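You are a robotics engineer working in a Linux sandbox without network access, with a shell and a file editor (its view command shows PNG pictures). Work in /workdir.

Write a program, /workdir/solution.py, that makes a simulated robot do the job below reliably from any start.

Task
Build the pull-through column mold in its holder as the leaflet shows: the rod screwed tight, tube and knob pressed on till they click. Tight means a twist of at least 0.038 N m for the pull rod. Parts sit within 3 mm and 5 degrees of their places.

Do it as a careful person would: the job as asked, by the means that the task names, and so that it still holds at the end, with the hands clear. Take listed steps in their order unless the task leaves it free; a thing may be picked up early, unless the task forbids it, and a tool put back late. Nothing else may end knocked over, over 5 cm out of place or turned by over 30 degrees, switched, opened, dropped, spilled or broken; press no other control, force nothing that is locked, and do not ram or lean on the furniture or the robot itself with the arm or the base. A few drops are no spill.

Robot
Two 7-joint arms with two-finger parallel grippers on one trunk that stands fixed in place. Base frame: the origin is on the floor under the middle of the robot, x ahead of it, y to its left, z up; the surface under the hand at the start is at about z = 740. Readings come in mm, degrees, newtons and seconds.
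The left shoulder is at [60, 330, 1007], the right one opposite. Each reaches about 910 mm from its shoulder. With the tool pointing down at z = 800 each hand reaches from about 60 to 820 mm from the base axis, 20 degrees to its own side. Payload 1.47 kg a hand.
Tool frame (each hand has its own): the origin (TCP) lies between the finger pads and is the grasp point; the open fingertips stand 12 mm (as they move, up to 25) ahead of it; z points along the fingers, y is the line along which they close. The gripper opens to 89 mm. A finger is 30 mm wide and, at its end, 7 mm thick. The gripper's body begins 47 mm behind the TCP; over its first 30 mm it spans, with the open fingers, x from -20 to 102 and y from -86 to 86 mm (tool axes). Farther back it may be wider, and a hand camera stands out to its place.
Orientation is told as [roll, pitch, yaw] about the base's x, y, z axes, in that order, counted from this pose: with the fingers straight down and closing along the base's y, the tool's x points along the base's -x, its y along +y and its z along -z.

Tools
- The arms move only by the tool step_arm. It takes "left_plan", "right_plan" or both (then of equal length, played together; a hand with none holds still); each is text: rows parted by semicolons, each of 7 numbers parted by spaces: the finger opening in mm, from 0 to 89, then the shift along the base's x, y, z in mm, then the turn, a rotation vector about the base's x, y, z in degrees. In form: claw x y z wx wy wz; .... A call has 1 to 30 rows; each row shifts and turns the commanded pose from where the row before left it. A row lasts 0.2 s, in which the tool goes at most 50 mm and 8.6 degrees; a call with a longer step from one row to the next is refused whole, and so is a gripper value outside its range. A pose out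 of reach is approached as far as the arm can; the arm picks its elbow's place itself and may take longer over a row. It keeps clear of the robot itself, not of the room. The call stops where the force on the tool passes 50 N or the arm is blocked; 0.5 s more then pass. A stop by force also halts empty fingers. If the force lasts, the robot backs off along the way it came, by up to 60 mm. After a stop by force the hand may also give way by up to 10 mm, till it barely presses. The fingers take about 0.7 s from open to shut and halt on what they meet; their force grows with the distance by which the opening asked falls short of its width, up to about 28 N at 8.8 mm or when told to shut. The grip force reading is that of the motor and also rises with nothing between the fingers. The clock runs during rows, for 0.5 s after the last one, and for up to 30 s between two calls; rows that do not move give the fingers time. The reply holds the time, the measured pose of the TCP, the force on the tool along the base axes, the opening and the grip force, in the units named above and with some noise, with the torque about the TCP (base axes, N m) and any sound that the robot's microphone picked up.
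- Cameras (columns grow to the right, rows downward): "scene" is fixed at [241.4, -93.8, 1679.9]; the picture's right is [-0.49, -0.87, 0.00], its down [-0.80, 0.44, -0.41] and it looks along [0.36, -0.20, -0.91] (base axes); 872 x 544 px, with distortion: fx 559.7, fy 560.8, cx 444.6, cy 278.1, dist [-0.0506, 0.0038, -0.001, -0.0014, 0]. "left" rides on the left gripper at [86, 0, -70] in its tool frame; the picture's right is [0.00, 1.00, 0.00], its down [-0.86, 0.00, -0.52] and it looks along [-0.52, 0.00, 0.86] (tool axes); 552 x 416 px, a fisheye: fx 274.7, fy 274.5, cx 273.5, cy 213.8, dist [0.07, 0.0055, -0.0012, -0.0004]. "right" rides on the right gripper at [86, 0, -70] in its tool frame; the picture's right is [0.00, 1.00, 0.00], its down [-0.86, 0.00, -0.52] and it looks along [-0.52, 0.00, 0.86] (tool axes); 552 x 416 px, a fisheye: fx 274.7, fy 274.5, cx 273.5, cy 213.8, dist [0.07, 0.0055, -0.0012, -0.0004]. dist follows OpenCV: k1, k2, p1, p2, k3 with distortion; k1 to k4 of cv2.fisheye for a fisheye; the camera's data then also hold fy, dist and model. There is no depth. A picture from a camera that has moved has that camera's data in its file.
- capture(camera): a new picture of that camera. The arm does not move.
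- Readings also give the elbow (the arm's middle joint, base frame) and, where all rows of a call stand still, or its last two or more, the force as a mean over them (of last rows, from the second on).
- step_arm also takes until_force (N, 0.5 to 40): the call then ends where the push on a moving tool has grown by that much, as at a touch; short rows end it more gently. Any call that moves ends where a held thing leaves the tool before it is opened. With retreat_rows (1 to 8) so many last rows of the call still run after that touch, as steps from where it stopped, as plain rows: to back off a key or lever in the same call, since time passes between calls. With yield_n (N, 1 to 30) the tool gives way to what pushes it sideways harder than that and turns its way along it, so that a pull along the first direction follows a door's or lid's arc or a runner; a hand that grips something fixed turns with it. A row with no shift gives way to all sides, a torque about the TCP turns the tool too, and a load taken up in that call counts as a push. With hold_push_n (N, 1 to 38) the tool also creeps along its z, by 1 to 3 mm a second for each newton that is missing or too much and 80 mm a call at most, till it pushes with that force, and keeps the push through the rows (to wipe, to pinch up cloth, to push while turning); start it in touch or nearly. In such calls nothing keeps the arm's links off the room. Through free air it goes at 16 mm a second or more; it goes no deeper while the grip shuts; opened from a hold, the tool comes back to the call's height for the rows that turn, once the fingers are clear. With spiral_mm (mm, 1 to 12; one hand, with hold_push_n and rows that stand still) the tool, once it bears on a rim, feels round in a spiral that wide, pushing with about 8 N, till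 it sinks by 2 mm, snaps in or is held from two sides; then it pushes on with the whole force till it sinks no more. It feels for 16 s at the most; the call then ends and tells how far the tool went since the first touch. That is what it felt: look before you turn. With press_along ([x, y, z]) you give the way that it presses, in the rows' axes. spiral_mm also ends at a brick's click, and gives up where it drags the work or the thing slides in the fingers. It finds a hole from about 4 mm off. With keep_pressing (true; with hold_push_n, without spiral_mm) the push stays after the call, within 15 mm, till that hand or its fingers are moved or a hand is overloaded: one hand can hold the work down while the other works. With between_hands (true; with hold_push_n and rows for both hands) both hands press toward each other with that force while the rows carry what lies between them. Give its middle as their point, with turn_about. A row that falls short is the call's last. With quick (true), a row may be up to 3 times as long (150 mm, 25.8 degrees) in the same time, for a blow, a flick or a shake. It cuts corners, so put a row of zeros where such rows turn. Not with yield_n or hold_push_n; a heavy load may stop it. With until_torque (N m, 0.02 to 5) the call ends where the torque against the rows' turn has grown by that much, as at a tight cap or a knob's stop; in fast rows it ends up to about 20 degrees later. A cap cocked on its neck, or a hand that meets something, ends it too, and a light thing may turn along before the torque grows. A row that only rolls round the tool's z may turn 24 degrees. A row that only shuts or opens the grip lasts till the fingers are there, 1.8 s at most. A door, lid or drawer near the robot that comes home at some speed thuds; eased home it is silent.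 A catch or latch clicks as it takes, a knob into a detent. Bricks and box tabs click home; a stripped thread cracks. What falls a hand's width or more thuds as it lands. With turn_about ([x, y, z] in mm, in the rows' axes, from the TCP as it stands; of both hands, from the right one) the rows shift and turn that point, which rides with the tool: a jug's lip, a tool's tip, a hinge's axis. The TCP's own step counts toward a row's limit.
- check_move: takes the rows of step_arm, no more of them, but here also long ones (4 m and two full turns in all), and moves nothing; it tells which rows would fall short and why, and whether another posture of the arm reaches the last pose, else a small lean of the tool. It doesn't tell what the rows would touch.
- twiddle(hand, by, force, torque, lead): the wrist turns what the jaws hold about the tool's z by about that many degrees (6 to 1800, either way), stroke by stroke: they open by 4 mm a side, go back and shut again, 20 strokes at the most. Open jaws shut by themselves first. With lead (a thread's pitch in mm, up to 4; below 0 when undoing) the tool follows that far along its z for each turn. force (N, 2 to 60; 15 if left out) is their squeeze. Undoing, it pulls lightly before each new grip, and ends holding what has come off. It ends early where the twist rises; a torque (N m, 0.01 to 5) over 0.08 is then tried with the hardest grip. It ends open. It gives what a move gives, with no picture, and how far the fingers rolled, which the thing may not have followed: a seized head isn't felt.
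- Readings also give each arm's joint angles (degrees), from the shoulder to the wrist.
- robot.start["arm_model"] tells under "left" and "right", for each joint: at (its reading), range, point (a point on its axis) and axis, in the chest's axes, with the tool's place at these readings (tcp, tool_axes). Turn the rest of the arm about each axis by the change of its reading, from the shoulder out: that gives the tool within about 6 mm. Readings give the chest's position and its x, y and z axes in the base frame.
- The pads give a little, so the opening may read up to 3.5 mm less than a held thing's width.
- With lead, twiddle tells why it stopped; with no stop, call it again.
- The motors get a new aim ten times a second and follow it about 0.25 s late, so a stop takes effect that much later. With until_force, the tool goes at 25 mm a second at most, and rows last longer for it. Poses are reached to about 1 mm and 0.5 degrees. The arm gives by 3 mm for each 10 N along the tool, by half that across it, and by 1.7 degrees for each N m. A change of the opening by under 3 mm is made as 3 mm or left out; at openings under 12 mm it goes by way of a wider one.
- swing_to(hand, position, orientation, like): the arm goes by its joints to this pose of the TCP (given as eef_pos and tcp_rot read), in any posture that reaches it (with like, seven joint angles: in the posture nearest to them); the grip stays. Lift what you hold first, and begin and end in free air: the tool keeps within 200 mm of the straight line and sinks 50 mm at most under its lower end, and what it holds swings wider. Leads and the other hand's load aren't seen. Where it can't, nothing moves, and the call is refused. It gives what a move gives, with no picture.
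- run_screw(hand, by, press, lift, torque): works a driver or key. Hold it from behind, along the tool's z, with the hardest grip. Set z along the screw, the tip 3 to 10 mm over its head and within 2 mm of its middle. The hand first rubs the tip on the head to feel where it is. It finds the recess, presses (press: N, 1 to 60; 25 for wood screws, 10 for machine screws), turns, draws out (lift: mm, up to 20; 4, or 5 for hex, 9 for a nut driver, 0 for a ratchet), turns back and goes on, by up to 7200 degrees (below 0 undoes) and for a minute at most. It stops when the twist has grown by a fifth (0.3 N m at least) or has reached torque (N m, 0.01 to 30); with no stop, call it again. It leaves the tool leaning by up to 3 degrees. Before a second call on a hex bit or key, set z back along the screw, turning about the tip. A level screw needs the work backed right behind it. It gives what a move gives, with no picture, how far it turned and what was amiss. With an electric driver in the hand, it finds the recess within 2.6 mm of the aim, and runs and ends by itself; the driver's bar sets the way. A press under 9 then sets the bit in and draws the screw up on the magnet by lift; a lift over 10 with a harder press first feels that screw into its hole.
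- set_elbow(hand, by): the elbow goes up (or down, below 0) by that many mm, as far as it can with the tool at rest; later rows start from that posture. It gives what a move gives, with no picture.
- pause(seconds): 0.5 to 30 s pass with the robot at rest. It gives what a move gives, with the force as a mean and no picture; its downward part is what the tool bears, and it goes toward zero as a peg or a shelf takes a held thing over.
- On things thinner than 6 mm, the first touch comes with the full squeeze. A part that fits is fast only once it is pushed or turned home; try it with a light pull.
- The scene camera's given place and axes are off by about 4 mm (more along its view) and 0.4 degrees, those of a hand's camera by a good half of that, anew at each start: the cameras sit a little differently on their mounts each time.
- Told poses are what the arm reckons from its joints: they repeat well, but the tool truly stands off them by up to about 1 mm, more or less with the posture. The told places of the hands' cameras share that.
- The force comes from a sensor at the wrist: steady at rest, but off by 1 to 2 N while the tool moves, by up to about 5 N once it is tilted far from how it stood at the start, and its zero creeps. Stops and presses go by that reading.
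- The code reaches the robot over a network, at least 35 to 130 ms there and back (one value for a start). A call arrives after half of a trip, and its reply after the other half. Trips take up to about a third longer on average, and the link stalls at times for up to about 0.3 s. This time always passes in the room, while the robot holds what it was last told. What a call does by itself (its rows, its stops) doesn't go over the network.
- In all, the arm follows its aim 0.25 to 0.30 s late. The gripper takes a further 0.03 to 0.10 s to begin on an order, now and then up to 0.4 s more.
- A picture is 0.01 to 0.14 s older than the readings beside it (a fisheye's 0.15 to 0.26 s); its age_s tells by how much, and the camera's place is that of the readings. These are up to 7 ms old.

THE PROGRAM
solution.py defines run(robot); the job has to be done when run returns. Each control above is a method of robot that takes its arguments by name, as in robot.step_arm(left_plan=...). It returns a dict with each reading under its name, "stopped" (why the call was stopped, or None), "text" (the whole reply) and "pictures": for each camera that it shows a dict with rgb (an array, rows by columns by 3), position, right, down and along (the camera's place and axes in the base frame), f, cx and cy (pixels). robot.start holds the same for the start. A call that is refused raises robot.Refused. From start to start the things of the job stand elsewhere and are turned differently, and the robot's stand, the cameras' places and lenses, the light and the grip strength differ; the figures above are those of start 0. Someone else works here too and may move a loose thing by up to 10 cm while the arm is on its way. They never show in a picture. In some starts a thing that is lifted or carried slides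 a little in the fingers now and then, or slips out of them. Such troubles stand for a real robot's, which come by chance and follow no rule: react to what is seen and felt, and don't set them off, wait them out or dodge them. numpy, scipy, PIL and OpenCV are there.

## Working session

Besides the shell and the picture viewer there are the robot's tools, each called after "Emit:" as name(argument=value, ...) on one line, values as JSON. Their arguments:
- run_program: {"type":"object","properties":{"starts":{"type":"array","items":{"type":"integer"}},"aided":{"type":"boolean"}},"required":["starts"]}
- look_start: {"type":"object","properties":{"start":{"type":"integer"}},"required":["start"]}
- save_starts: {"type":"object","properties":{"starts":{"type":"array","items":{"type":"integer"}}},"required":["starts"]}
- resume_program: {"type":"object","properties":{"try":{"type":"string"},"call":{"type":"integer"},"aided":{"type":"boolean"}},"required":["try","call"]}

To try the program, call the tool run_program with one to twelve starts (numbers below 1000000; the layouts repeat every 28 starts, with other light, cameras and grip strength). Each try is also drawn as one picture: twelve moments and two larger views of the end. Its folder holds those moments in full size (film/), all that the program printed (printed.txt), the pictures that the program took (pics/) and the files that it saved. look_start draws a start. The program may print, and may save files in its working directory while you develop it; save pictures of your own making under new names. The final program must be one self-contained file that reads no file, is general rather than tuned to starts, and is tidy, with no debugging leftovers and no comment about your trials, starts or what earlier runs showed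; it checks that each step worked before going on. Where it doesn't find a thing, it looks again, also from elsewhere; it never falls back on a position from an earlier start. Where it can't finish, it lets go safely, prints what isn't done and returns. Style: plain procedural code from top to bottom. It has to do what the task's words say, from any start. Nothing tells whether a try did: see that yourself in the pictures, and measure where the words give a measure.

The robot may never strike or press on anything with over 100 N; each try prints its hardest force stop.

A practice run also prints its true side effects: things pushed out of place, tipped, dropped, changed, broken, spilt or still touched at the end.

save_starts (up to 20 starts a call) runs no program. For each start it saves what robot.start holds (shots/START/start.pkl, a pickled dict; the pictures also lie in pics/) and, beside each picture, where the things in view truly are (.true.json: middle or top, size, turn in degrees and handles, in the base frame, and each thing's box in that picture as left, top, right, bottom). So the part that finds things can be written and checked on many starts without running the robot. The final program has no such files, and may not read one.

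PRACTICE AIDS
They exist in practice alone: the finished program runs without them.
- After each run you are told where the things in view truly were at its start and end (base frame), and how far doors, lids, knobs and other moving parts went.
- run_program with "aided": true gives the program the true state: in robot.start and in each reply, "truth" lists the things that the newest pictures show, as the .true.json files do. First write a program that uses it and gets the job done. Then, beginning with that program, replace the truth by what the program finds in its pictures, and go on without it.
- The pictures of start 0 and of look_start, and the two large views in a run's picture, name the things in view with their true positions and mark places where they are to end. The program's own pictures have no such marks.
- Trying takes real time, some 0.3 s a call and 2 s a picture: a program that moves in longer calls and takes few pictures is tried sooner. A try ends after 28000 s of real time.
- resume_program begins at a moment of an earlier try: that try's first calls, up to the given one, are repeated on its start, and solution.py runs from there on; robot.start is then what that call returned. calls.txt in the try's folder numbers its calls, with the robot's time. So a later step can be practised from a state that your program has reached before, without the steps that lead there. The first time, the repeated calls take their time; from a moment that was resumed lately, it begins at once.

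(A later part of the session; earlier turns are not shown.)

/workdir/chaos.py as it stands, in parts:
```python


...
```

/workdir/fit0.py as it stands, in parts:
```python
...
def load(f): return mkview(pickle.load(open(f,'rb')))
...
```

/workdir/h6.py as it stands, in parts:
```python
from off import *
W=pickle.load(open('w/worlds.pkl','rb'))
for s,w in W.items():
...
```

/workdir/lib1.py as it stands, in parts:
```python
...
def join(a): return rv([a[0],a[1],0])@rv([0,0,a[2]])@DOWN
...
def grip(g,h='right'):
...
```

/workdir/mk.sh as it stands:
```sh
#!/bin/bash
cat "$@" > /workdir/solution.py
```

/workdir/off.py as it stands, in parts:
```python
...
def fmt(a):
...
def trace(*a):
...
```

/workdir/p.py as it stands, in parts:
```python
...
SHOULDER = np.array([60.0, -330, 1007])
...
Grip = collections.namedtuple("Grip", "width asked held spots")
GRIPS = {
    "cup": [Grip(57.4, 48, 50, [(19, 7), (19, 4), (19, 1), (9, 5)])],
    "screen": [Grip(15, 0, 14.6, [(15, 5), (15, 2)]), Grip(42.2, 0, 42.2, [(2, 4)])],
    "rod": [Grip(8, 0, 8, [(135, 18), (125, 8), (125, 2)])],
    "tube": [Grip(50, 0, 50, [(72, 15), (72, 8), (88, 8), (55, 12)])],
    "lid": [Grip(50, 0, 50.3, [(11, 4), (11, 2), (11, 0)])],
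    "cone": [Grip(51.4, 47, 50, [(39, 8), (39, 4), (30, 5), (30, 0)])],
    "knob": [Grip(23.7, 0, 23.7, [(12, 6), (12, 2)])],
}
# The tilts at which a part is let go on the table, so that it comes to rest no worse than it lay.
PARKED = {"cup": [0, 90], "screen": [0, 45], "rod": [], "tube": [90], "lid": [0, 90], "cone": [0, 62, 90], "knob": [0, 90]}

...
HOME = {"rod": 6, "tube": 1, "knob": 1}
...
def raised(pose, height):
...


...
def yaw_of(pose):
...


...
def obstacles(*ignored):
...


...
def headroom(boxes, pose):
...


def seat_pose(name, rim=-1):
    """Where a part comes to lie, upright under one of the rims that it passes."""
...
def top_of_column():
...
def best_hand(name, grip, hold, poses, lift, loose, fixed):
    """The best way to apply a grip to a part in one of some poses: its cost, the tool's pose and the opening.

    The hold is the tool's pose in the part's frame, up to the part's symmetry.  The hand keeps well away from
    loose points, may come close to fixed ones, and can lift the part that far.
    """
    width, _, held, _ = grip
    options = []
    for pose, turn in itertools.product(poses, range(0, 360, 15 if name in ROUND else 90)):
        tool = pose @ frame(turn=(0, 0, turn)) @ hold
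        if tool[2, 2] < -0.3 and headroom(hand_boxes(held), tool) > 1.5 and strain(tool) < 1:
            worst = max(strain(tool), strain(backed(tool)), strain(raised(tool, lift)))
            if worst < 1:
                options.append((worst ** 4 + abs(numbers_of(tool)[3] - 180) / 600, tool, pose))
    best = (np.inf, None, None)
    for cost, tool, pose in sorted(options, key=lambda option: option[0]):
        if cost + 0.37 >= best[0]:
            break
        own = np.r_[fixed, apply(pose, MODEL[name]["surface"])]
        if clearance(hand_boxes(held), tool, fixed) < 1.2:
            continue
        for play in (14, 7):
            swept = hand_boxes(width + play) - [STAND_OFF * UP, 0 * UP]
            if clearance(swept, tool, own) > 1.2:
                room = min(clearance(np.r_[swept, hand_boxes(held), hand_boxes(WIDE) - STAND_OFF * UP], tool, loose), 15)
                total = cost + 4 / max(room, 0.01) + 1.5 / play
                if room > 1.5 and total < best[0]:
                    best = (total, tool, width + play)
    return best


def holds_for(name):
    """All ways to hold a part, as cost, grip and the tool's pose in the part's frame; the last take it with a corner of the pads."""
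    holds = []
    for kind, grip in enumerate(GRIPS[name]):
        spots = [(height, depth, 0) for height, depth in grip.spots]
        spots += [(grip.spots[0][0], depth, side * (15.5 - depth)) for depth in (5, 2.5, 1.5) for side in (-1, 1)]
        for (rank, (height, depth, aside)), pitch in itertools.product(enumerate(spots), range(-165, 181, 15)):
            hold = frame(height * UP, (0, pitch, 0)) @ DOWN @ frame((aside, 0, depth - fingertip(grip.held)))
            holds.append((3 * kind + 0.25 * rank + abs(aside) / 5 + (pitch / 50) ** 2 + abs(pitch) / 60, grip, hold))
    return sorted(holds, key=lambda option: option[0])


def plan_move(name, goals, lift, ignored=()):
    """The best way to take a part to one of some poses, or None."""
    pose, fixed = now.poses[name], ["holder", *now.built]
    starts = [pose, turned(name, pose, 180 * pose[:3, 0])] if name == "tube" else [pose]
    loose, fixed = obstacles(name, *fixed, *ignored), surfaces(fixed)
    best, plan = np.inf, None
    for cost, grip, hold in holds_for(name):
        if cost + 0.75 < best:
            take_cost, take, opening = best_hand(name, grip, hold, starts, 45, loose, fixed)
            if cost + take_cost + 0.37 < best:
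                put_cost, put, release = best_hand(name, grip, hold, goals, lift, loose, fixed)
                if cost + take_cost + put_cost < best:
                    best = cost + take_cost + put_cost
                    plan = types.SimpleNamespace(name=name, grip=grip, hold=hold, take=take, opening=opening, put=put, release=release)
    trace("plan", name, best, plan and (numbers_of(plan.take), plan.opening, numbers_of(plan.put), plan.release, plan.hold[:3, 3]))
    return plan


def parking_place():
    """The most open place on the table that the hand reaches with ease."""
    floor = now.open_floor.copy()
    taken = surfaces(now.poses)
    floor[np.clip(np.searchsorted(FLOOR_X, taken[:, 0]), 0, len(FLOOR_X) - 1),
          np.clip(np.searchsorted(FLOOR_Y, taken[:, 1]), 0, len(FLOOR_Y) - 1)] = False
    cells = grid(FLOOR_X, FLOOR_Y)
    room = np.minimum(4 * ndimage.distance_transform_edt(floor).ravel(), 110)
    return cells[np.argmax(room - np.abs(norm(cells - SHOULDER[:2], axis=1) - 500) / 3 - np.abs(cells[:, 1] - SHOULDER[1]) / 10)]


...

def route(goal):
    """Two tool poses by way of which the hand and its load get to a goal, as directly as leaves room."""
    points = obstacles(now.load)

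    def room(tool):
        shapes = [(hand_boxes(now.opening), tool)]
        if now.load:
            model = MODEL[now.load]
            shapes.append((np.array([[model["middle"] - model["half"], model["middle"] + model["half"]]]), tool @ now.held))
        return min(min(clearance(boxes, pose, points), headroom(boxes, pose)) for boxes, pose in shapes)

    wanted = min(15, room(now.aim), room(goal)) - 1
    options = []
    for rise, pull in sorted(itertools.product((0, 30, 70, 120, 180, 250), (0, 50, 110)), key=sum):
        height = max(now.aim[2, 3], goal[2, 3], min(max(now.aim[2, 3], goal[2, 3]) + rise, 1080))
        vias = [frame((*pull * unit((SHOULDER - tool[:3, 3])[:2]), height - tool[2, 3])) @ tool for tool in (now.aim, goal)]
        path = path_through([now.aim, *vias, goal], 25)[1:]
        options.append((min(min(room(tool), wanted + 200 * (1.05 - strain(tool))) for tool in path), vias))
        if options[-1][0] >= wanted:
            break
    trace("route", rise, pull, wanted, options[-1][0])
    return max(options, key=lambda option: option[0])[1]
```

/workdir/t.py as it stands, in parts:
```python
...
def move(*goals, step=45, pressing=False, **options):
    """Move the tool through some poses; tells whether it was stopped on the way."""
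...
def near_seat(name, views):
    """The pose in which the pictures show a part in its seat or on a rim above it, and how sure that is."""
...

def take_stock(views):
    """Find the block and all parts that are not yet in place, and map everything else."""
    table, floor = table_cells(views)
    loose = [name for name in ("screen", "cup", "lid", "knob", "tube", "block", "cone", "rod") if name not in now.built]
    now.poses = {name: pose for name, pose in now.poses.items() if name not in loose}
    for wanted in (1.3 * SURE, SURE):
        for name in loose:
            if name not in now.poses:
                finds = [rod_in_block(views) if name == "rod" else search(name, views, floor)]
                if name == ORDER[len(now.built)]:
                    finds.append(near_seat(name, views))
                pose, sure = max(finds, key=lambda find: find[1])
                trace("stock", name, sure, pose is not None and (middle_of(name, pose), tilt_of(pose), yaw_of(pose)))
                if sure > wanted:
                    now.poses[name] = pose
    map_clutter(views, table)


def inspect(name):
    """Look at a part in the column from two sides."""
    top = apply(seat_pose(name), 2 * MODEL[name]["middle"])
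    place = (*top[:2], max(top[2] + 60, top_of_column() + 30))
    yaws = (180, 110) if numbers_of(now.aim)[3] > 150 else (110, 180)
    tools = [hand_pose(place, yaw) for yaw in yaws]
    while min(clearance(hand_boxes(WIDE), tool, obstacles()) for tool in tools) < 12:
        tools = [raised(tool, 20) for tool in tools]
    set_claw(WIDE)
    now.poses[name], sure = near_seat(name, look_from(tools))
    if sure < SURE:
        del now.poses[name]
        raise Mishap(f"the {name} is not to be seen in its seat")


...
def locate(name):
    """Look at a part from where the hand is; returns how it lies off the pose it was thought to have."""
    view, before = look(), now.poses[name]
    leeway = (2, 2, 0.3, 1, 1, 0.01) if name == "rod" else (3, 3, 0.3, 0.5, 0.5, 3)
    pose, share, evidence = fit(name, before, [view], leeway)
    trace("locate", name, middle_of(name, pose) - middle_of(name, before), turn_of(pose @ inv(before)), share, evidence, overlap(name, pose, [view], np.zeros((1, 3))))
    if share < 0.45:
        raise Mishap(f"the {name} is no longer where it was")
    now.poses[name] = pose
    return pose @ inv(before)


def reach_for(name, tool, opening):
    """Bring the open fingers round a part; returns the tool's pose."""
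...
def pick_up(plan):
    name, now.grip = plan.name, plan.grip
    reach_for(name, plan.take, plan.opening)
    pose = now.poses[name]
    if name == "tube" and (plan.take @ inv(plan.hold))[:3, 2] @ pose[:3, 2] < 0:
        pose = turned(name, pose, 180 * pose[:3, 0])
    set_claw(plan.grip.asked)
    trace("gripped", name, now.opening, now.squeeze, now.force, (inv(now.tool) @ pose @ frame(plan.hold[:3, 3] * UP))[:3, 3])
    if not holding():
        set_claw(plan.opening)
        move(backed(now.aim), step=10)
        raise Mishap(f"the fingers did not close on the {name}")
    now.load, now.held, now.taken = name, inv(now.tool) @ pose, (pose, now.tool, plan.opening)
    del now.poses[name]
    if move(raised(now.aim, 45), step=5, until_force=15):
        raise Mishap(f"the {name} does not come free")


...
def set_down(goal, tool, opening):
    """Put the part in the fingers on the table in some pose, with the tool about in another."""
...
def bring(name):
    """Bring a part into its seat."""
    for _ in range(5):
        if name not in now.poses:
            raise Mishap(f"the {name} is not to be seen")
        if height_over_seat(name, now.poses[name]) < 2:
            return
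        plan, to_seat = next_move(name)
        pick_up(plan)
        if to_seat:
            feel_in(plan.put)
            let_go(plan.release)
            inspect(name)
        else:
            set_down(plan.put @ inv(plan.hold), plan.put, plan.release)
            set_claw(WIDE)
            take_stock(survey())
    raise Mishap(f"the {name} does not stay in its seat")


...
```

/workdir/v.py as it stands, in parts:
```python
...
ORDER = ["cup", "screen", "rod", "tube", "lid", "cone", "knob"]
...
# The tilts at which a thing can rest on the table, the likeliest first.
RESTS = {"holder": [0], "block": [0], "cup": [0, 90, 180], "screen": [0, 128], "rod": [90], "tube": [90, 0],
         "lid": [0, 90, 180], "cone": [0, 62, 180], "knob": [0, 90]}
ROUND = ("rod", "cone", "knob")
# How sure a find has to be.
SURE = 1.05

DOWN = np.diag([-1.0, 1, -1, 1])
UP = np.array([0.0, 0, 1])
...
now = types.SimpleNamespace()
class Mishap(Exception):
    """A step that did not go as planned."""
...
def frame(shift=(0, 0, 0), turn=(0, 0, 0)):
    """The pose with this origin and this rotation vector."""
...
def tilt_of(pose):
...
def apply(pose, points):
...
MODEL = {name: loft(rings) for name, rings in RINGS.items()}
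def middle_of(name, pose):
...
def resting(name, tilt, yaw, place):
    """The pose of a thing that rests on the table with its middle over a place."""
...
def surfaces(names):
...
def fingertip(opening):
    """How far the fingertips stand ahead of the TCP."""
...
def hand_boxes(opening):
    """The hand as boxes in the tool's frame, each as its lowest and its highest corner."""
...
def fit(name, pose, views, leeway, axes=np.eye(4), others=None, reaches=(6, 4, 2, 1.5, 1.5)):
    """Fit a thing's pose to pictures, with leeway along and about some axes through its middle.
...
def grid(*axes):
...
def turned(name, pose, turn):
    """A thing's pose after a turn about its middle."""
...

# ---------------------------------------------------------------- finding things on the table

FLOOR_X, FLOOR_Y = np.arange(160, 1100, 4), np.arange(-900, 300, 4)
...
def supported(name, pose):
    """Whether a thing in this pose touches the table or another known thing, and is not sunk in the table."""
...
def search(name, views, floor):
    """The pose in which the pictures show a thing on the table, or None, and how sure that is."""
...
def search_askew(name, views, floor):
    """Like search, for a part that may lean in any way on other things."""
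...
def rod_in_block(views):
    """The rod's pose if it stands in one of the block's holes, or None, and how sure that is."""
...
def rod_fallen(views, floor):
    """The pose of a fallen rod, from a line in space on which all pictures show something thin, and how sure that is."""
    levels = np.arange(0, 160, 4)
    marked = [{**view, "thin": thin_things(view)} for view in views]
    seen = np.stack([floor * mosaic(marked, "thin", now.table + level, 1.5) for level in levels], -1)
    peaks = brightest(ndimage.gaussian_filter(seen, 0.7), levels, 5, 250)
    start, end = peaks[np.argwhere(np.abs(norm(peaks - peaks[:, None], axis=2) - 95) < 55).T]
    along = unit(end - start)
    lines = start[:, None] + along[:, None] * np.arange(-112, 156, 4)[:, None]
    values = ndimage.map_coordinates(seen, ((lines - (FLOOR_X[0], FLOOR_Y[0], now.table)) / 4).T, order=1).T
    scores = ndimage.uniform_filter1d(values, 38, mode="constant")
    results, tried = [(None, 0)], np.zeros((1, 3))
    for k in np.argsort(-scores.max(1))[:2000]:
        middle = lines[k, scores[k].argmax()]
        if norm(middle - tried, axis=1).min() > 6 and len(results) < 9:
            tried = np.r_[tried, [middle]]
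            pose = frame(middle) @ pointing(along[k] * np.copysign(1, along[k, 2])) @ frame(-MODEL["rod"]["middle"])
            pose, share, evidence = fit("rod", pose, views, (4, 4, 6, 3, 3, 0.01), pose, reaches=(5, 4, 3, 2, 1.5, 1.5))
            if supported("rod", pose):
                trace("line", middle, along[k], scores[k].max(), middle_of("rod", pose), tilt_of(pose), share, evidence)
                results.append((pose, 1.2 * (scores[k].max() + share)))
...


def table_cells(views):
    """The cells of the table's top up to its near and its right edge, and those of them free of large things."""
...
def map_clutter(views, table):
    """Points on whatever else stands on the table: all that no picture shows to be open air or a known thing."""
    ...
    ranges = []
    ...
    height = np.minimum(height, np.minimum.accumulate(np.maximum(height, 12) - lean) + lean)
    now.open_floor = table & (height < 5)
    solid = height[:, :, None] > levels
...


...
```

```bash
cd /workdir; python - <<'EOF'
s=open('v.py').read()
s=s.replace('''            if supported("rod", pose):''','''            if supported("rod", pose) and middle_of("rod", pose)[2] > now.table + 2:''')
s=s.replace('''ROUND = ("rod", "cone", "knob")
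''','''ROUND = ("rod", "cone", "knob")
EITHER_WAY_UP = ("rod", "tube")
''')
s=s.replace('''"rod": [90], "tube"''','''"tube"''').replace('"knob": [0, 90]}','"knob": [0, 90, 180]}')
s=s.replace('''# ---------------------------------------------------------------- finding things on the table''','''def flipped(name, pose):
    return turned(name, pose, 180 * pose[:3, 0])


# ---------------------------------------------------------------- finding things on the table''')
open('v.py','w').write(s)

s=open('p.py').read()
s=s.replace('''starts = [pose, turned(name, pose, 180 * pose[:3, 0])] if name == "tube" else [pose]''','''starts = [pose, flipped(name, pose)] if name in EITHER_WAY_UP else [pose]''')
s=s.replace('''"rod": [], "tube": [90]''','''"rod": [90], "tube": [90]''')
old=s[s.index("def parking_place"):s.index("def route")]
new='''def parking_places(name):
    """Some open places on the table that the hand reaches with ease, the best first."""
    floor = now.open_floor.copy()
    taken = surfaces(set(now.poses) - {name})
    floor[np.clip(np.searchsorted(FLOOR_X, taken[:, 0]), 0, len(FLOOR_X) - 1),
          np.clip(np.searchsorted(FLOOR_Y, taken[:, 1]), 0, len(FLOOR_Y) - 1)] = False
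    cells = grid(FLOOR_X, FLOOR_Y)
    room = np.minimum(4 * ndimage.distance_transform_edt(floor).ravel(), 110)
    worth = room - np.abs(norm(cells - SHOULDER[:2], axis=1) - 500) / 3 - np.abs(cells[:, 1] - SHOULDER[1]) / 10
    places = []
    for _ in range(3):
        places.append(cells[worth.argmax()])
        worth[norm(cells - places[-1], axis=1) < 80] = -np.inf
    return places


def next_move(name):
    """The move that brings a part to its seat, or else one that turns it over or clears the way."""
    seat = seat_pose(name)
    lift = top_of_column() + 25 - seat[2, 3]
    plan = plan_move(name, [seat], lift)
    if plan:
        return plan, True
    blocking = [other for other in ORDER if other in now.poses and other not in (name, "rod", *now.built)
                and plan_move(name, [seat], lift, [other])]
    for part in (*blocking, name):
        for tilt, place in itertools.product((*PARKED[part], *RESTS.get(part, ())[1:]), parking_places(part)):
            plan = plan_move(part, [resting(part, tilt, yaw, place) for yaw in range(0, 360 if tilt else 1, 45)], 45)
            if plan:
                return plan, False
    raise Mishap(f"no grip reaches the {name}")


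'''
s=s.replace(old,new)
open('p.py','w').write(s)

s=open('t.py').read()
old=s[s.index("def take_stock"):s.index("def inspect")]
new='''def find(name, views, floor, thorough):
    """The likeliest pose of a thing, or None, and how sure that is."""
    finds = [rod_in_block(views) if name == "rod" else search(name, views, floor)]
    if thorough and name in ORDER:
        finds.append(rod_fallen(views, floor) if name == "rod" else search_askew(name, views, floor))
    if name == ORDER[len(now.built)]:
        finds.append(near_seat(name, views))
    pose, sure = max(finds, key=lambda result: result[1])
    trace("stock", name, [f[1] for f in finds], pose is not None and (middle_of(name, pose), tilt_of(pose), yaw_of(pose)))
    return flipped(name, pose) if name in EITHER_WAY_UP and sure and pose[2, 2] < 0 else pose, sure


def take_stock(views):
    """Find the block and all parts that are not yet in place, the plain cases first, and map everything else."""
    table, floor = table_cells(views)
    loose = [name for name in ("screen", "cup", "lid", "knob", "tube", "block", "cone", "rod") if name not in now.built]
    now.poses = {name: pose for name, pose in now.poses.items() if name not in loose}
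    for thorough in (False, True):
        for name in loose:
            if name not in now.poses and (thorough or name != ORDER[len(now.built)]):
                pose, sure = find(name, views, floor, thorough)
                if sure > SURE * (1 if thorough else 1.25):
                    now.poses[name] = pose
    map_clutter(views, table)


'''
s=s.replace(old,new)
s=s.replace('''    leeway = (2, 2, 0.3, 1, 1, 0.01) if name == "rod" else (3, 3, 0.3, 0.5, 0.5, 3)
    pose, share, evidence = fit(name, before, [view], leeway)
''','''    pose, share, evidence = fit(name, before, [view], (3, 3, 0.3, 0.7, 0.7, 3))
''')
s=s.replace('''    if name == "tube" and (plan.take @ inv(plan.hold))[:3, 2] @ pose[:3, 2] < 0:
        pose = turned(name, pose, 180 * pose[:3, 0])
''','''    if (plan.take @ inv(plan.hold))[:3, 2] @ pose[:3, 2] < 0:
        pose = flipped(name, pose)
''')
s=s.replace('''    if move(raised(now.aim, 45), step=5, until_force=15):
''','''    lift = 45
    if norm((middle_of(name, pose) - seat_pose("cup")[:3, 3])[:2]) < 30:
        lift = max(lift, top_of_column() + 25 - apply(pose, MODEL[name]["corners"])[:, 2].min())
    if move(raised(now.aim, lift), step=5, until_force=15):
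''')
open('t.py','w').write(s)
EOF
cat > h11.py <<'EOF'
from off import *
W=pickle.load(open('w/worlds.pkl','rb'));rng=np.random.default_rng(int(sys.argv[1]));keys=list(W)
CASES=[('cup',90),('cup',180),('screen',128),('rod',90),('tube',0),('tube',90),('lid',90),('lid',180),('cone',62),('cone',180),('knob',90),('knob',180)]
if len(sys.argv)>3: CASES=[c for c in CASES if f'{c[0]}{c[1]}' in sys.argv[3:]]
for name,tilt in CASES:
    out=[];t0=time.time()
    for trial in range(int(sys.argv[2])):
        w=W[keys[rng.integers(len(keys))]]
        now.poses=dict(w['poses']);now.clutter=w['clutter'];now.open_floor=w['open_floor'];now.table=w['table'];now.built=[];now.load=None
        for n in ORDER[:ORDER.index(name)]: now.poses[n]=raised(seat_pose(n),-HOME.get(n,0));now.built.append(n)
        a,b=now.poses.pop(name)[:2,3],now.poses['holder'][:2,3]
        for _ in range(1000):
            p=resting(name,tilt,rng.uniform(0,360),a+(b-a)*rng.random()+rng.normal(0,50,2))
            if KDTree(apply(p,MODEL[name]['surface'])).query(obstacles(),distance_upper_bound=5)[0].min()>3 and norm(p[:2,3]-b)>50 and p[0,3]<790: break
        now.poses[name]=p;seq=''
        for k in range(5):
            try: plan,seat=next_move(name)
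            except Mishap as e: seq+='FAIL@%d,%d'%(p[0,3],p[1,3]);break
            q=plan.put@inv(plan.hold)
            seq+='S' if seat else (plan.name[:2] if plan.name!=name else 'p')+'%d'%round(tilt_of(q))
            if abs((inv(plan.hold)@[0,0,plan.grip.spots[0][0],1])[0])>5: seq+='c'
            if seat: seq+='(%d>%d)'%(tilt_of(plan.take@DOWN),tilt_of(plan.put@DOWN));break
            t=round(tilt_of(q));t={('cone',90):62,('screen',45):0}.get((plan.name,t),t)
            now.poses[plan.name]=resting(plan.name,t,np.degrees(np.arctan2(q[1,2],q[0,2])) if t%180 else yaw_of(q),middle_of(plan.name,q))
        out.append(seq)
    print(name,tilt,'%.0fs'%((time.time()-t0)/int(sys.argv[2])),' '.join(out),flush=True)
EOF
(OMP_NUM_THREADS=1 timeout 550 python h11.py 0 6 > w/o0.txt 2>&1 & OMP_NUM_THREADS=1 timeout 550 python h11.py 1 6 > w/o1.txt 2>&1; wait); sort w/o0.txt w/o1.txt
```

```text
cone 180 20s p180cp90cS(32>29) p90cS(62>0) p90cS(62>0) p90cS(62>0) p90cS(62>0) p90cS(62>0)
cone 180 9s p90cS(62>0) p90cS(32>29) p90cS(32>29) p90cS(32>29) p90cS(32>29) p90cS(46>14)
cone 62 0s S(46>14) Sc(29>45) S(16>45) S(26>59) S(62>0) S(16>45)
cone 62 0s S(62>0) S(20>45) Sc(39>45) S(47>14) S(62>0) Sc(1>59)
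cup 180 7s p90cco0Sc(59>29) p90cSc(59>29) p90cSc(59>29) p90cco0Sc(59>29) p90cSc(45>45) p90cSc(59>29)
cup 180 8s p180p90cSc(59>29) p90cSc(59>29) p90cSc(59>29) p90cSc(59>29) p90cSc(59>29) p90cSc(59>29)
cup 90 2s Sc(30>59) p90Sc(30>59) p0S(0>0) Sc(45>45) p90Sc(59>29) Sc(30>59)
cup 90 7s tu90Sc(45>45) Sc(59>29) tu90tu90tu90tu90tu90 Sc(30>59) co0Sc(45>45) p90Sc(45>45)
knob 90 2s S(30>59) p90Sc(61>30) p90S(30>59) p90S(30>59) S(30>59) S(30>59)
knob 90 2s Sc(61>29) Sc(46>45) p90Sc(61>29) p90S(30>59) Sc(46>45) p90Sc(45>45)
lid 180 3s p90cSc(45>45) p180cp90cSc(45>45) p90cSc(45>45) p180cp90cSc(45>45) p90cSc(45>45) p180cp90cSc(45>45)
lid 180 6s p90cSc(45>45) p180p90cSc(45>45) p90cSc(45>45) p180cp90cp90p90p90 p180cp90cSc(45>45) p180cp90cSc(45>45)
lid 90 2s Sc(30>59) p90p90p90p90p90 Sc(45>45) Sc(45>45) p90Sc(30>59) Sc(45>45)
lid 90 3s Sc(30>59) p90p90p90p90p90 p90Sc(30>59) Sc(30>59) p90Sc(45>45) Sc(45>45)
rod 90 1s Sc(30>59) p90cSc(45>45) Sc(45>45) Sc(45>45) p90cSc(45>45) Sc(45>45)
rod 90 1s p90cSc(45>45) Sc(59>29) p90cSc(45>45) Sc(59>29) Sc(60>29) Sc(45>45)
screen 128 11s p45cS(0>0) p128cp128p45S(0>0) p45S(0>0) p128p45co0S(0>0) p128cp45S(0>0) p45S(0>0)
screen 128 7s p45S(0>0) FAIL@727,-305 p45S(0>0) p128p128p45S(0>0) p45S(0>0) p45S(0>0)
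tube 0 0s S(29>29) S(29>29) S(29>29) S(30>29) S(29>29) S(29>29)
tube 0 0s S(29>29) S(30>29) S(29>29) S(29>29) S(29>29) S(30>29)
tube 90 1s S(59>29) S(45>45) S(45>45) p90S(45>45) p90S(59>29) S(59>29)
tube 90 1s S(60>29) p90S(59>29) p90S(59>29) S(59>29) S(59>29) S(60>29)
```

```bash
cd /workdir; python - <<'EOF'
s=open('p.py').read()
old=s[s.index("def next_move"):s.index("def route")]
new='''def parking_moves(name, tilts):
    """Ways to set a part down in the open at one of some tilts, the best first."""
    for tilt, place in itertools.product(tilts, parking_places(name)):
        goals = [resting(name, tilt, yaw, place) for yaw in range(0, 360 if tilt else 1, 45)]
        while plan := plan_move(name, goals, 45):
            yield plan
            goals = [goal for goal in goals if norm(goal - plan.put @ inv(plan.hold))> 0 and goal is not plan.goal]


def next_move(name):
    """The move that brings a part to its seat, or else one that turns it over or clears the way for that."""
    seat = seat_pose(name)
    lift = top_of_column() + 25 - seat[2, 3]
    plan = plan_move(name, [seat], lift)
    if plan:
        return plan, True
    middle = middle_of(name, now.poses[name])
    beside = [other for other in ORDER if other in now.poses and other not in (name, *now.built)
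              and norm(middle_of(other, now.poses[other]) - middle) < 170]
    for part in (name, *beside):
        if part == name or plan_move(name, [seat], lift, [part]):
            for plan in parking_moves(part, PARKED[part]):
                before, now.poses[part] = now.poses[part], plan.goal
                helps = plan_move(name, [seat], lift)
                now.poses[part] = before
                if helps:
                    return plan, False
    for part in (name, *beside):
        tilt = min(RESTS[part], key=lambda rest: abs(rest - tilt_of(now.poses[part])))
        for plan in parking_moves(part, [tilt]):
            if norm(middle_of(part, plan.goal) - middle_of(part, now.poses[part])) > 50:
                return plan, False
    raise Mishap(f"no grip reaches the {name}")


'''.replace("if norm(goal - plan.put @ inv(plan.hold))> 0 and goal is not","if goal is not")
s=s.replace(old,new)
s=s.replace("best = (np.inf, None, None)","best = (np.inf, None, None, None)").replace("best = (total, tool, width + play)","best = (total, tool, width + play, pose)")
s=s.replace("take_cost, take, opening = best_hand","take_cost, take, opening, start = best_hand").replace("put_cost, put, release = best_hand","put_cost, put, release, goal = best_hand")
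s=s.replace("plan = types.SimpleNamespace(name=name, grip=grip, hold=hold, take=take, opening=opening, put=put, release=release)",
"""plan = types.SimpleNamespace(name=name, grip=grip, hold=hold, start=start, take=take, opening=opening,
                                                 goal=goal, put=put, release=release)""")
s=s.replace("its cost, the tool's pose and the opening.","its cost, the tool's pose, the opening and that pose.")
open('p.py','w').write(s)
s=open('v.py').read()
s=s.replace('"screen": [0, 128], "tube"','"screen": [0, 128], "rod": [90], "tube"')
open('v.py','w').write(s)
s=open('t.py').read()
s=s.replace('''    name, now.grip = plan.name, plan.grip
    reach_for(name, plan.take, plan.opening)
    pose = now.poses[name]
    if (plan.take @ inv(plan.hold))[:3, 2] @ pose[:3, 2] < 0:
        pose = flipped(name, pose)
''','''    name, now.grip, now.poses[plan.name] = plan.name, plan.grip, plan.start
    reach_for(name, plan.take, plan.opening)
    pose = now.poses[name]
''')
s=s.replace("set_down(plan.put @ inv(plan.hold), plan.put, plan.release)","set_down(plan.goal, plan.put, plan.release)")
open('t.py','w').write(s)
EOF
timeout 250 python -m cProfile -s cumtime h11.py 0 1 knob180 2>&1 | head -28 | cut -c1-130
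```

```text
knob 180 47s p180cp180cp180cp180cp180c
         34396064 function calls (34379954 primitive calls) in 47.251 seconds

   Ordered by: cumulative time

   ncalls  tottime  percall  cumtime  percall filename:lineno(function)
    398/1    0.006    0.000   47.257   47.257 {built-in method builtins.exec}
        1    0.002    0.002   47.257   47.257 h11.py:1(<module>)
        5    0.006    0.001   46.531    9.306 p.py:196(next_move)
       58    0.040    0.001   46.389    0.800 p.py:152(plan_move)
    11265    1.342    0.000   46.034    0.004 p.py:109(best_hand)
       31    0.007    0.000   41.200    1.329 p.py:187(parking_moves)
    92982    4.409    0.000   22.377    0.000 p.py:68(strain)
     7934    4.575    0.001   11.157    0.001 p.py:88(clearance)
   112793    0.819    0.000    9.844    0.000 p.py:53(numbers_of)
  1329631    3.594    0.000    7.611    0.000 _linalg.py:2623(norm)
   949641    2.147    0.000    6.433    0.000 v.py:81(unit)
  1082349    5.055    0.000    5.055    0.000 {method 'reduce' of 'numpy.ufunc' objects}
   504272    1.166    0.000    4.884    0.000 v.py:61(frame)
   112803    1.454    0.000    4.705    0.000 numeric.py:1556(cross)
    92544    0.127    0.000    3.945    0.000 p.py:95(headroom)
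    92544    2.370    0.000    3.163    0.000 v.py:150(box_corners)
   338429    0.787    0.000    2.951    0.000 numeric.py:1482(moveaxis)
   103423    2.547    0.000    2.567    0.000 v.py:77(apply)
   504272    2.467    0.000    2.467    0.000 {Rodrigues}
     7934    0.012    0.000    2.083    0.000 {method 'all' of 'numpy.ndarray' objects}
     7940    0.007    0.000    2.071    0.000 _methods.py:66(_all)
   117762    1.420    0.000    1.922    0.000 _index_tricks_impl.py:344(__getitem__)
```

```bash
cd /workdir; cat > h12.py <<'EOF'
from off import *
W=pickle.load(open('w/worlds.pkl','rb'));w=W['1']
now.poses={'holder':w['poses']['holder']};now.clutter=w['clutter'];now.open_floor=w['open_floor'];now.table=w['table'];now.built=[];now.load=None
name='knob';now.poses[name]=resting(name,180,0,np.array([480,-450.]));loose,fixed=obstacles(name,'holder'),surfaces(['holder'])
goals=[resting(name,90,y,np.array([480,-450.])) for y in range(0,360,45)]
for cost,grip,hold in holds_for(name):
    a=best_hand(name,grip,hold,[now.poses[name]],45,loose,fixed)
    if a[0]<np.inf and tilt_of(a[1]@DOWN)>20:
        b=best_hand(name,grip,hold,goals,45,loose,fixed);print(fmt([cost,tilt_of(hold@DOWN),a[0],b[0]]),max(headroom(hand_boxes(23.7),g@frame(turn=(0,0,t))@hold) for g in goals[:1] for t in range(0,360,15)))
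EOF
python h12.py | head -20
```

```text
(10.61 120.00 1.32 inf) -5.780127018922258
(11.61 120.00 1.31 inf) -4.865063509461152
(12.31 120.00 1.31 inf) -4.499038105676732
(12.39 135.00 1.06 inf) -12.897432455486864
(13.14 135.00 0.57 inf) -10.370310216783082
(13.39 135.00 1.04 inf) -12.897432455486864
(13.84 135.00 0.57 inf) -10.370310216783082
(14.09 135.00 1.04 inf) -12.897432455486864
(14.10 150.00 0.41 inf) -13.466660498395527
(14.35 150.00 0.78 inf) -32.8198969726086
(15.10 150.00 0.41 inf) -14.381724007856633
(15.35 150.00 0.77 inf) -33.27742872733916
(15.80 150.00 0.41 inf) -14.747749411641053
(16.05 150.00 0.77 inf) -33.46044142923142
```

```bash
cd /workdir; python - <<'EOF'
s=open('p.py').read()
s=s.replace('''"knob": [Grip(23.7, 0, 23.7, [(12, 6), (12, 2)])],''','''"knob": [Grip(23.7, 0, 23.7, [(12, 6), (12, 2), (9, -2)])],''')
s=s.replace('''"screen": [0, 45], "rod"''','''"screen": [0, 45, 128], "rod"''')
s=s.replace('''            hold = frame(height * UP, (0, pitch, 0)) @ DOWN @ frame((aside, 0, depth - fingertip(grip.held)))
            holds.append((3 * kind + 0.25 * rank + abs(aside) / 5 + (pitch / 50) ** 2 + abs(pitch) / 60, grip, hold))
''','''            if depth > 0 or abs(abs(pitch) - 90) > 20:
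                hold = frame(height * UP, (0, pitch, 0)) @ DOWN @ frame((aside, 0, depth - fingertip(grip.held)))
                holds.append((3 * kind + 0.25 * rank + abs(aside) / 5 + (pitch / 50) ** 2 + abs(pitch) / 60, grip, hold))
''')
old=s[s.index("    for part in (name, *beside):\n        tilt = min"):s.index('''    raise Mishap(f"no grip reaches''')]
s=s.replace(old,'''    for part in (name, *beside):
        pose = now.poses[part]
        for plan in parking_moves(part, sorted({*PARKED[part], *RESTS[part]})):
            if tilt_of(plan.goal) < tilt_of(pose) - 30 or norm(middle_of(part, plan.goal) - middle_of(part, pose)) > 50:
                return plan, False
''')
open('p.py','w').write(s)
s=open('v.py').read()
s=s.replace('"screen": [0, 128],','"screen": [0, 128, 180],')
open('v.py','w').write(s)
s=open('h11.py').read()
s=s.replace("('screen',128),","('screen',128),('screen',180),")
open('h11.py','w').write(s)
EOF
(OMP_NUM_THREADS=1 timeout 570 python h11.py 0 6 knob180 knob90 lid90 lid180 cup90 > w/o0.txt 2>&1 & OMP_NUM_THREADS=1 timeout 570 python h11.py 1 5 cup90 screen128 screen180 lid90 lid180 > w/o1.txt 2>&1; wait); sort w/o0.txt w/o1.txt
```

```text
cup 90 1s Sc(30>59) p90Sc(30>59) p0S(0>0) Sc(45>45) p90Sc(59>29) Sc(30>59)
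cup 90 1s p90Sc(59>29) Sc(59>29) p0S(0>0) Sc(30>59) p0Sc(0>0)
knob 180 81s p180p180p180p180p180 p180p180p180p180p180 p180p180p180p180p180 p180p180p180p180p180 p180p180p180p180p180 p180p180p180p180p180
knob 90 0s S(45>45) p90S(45>45) S(45>45) S(45>45) Sc(61>29) S(45>45)
lid 180 4s p90cSc(45>45) p180cp90cSc(45>45) FAIL@784,-307 p180p90cSc(45>45) p90cSc(45>45) p180cp180cp90cSc(45>45)
lid 90 2s p90Sc(45>45) p90Sc(45>45) p90Sc(30>59) p90Sc(30>59) p90Sc(30>59) Sc(45>45)
screen 128 61s p45S(0>0) p45cS(0>0) p128p45S(0>0) p128p45p0p0p0 p45S(0>0)
```

```bash
cd /workdir; python - <<'EOF'
s=open('p.py').read()
old=s[s.index("    middle = middle_of(name, now.poses[name])\n"):s.index("    for part in (name, *beside):\n        if part")]
s=s.replace(old,'''    ends = np.array([middle_of(name, now.poses[name]), seat[:3, 3]])[:, :2]
    beside = [other for other in ORDER if other in now.poses and other not in (name, *now.built)
              and norm(ends - middle_of(other, now.poses[other])[:2], axis=1).min() < 170]
''')
open('p.py','w').write(s)
EOF
cat >> h12.py <<'EOF'
print()
for h in (6,8,9,10):
  for dep in (-2,-3,-4):
    hold=frame(h*UP,(0,135,0))@DOWN@frame((0,0,dep-fingertip(23.7)));grip=GRIPS['knob'][0]
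    print(h,dep,fmt([max(headroom(hand_boxes(23.7),g@frame(turn=(0,0,t))@hold) for t in range(0,360,15)) for g in (now.poses[name],goals[0])]),best_hand(name,grip,hold,[now.poses[name]],45,loose,fixed)[0],best_hand(name,grip,hold,goals,45,loose,fixed)[0])
EOF
python h12.py | tail -12
```

```text
6 -2 (3.93 2.00) 0.5847199705248538 1.0932616563214121
6 -3 (4.63 2.71) 0.591457449428457 1.0917937560638402
6 -4 (5.34 3.42) 0.5945977370540053 1.0903274229231525
8 -2 (1.93 2.00) 0.5836373699351349 1.0915523593163603
8 -3 (2.63 2.71) 0.5903242407674717 1.0900879597678585
8 -4 (3.34 3.42) 0.5945977370540053 1.088625054624716
9 -2 (0.93 2.00) inf 1.090695044132936
9 -3 (1.63 2.71) 0.5897831279472705 1.0892324327311926
9 -4 (2.34 3.42) 0.5945977370540053 1.0877712795179182
10 -2 (-0.07 2.00) inf 1.08983595058444
10 -3 (0.63 2.71) inf 1.0883751524761918
10 -4 (1.34 3.42) inf 1.0869157764327937
```

```bash
cd /workdir; sed -i 's/(12, 2), (9, -2)/(12, 2), (8, -2)/' p.py; timeout 300 python h11.py 0 3 knob180; ./mk.sh v.py p.py t.py dev.py chaos.py; python -c "import solution"
```

```text
knob 180 11s p90S(45>45) p90S(45>45) p90S(45>45)
```

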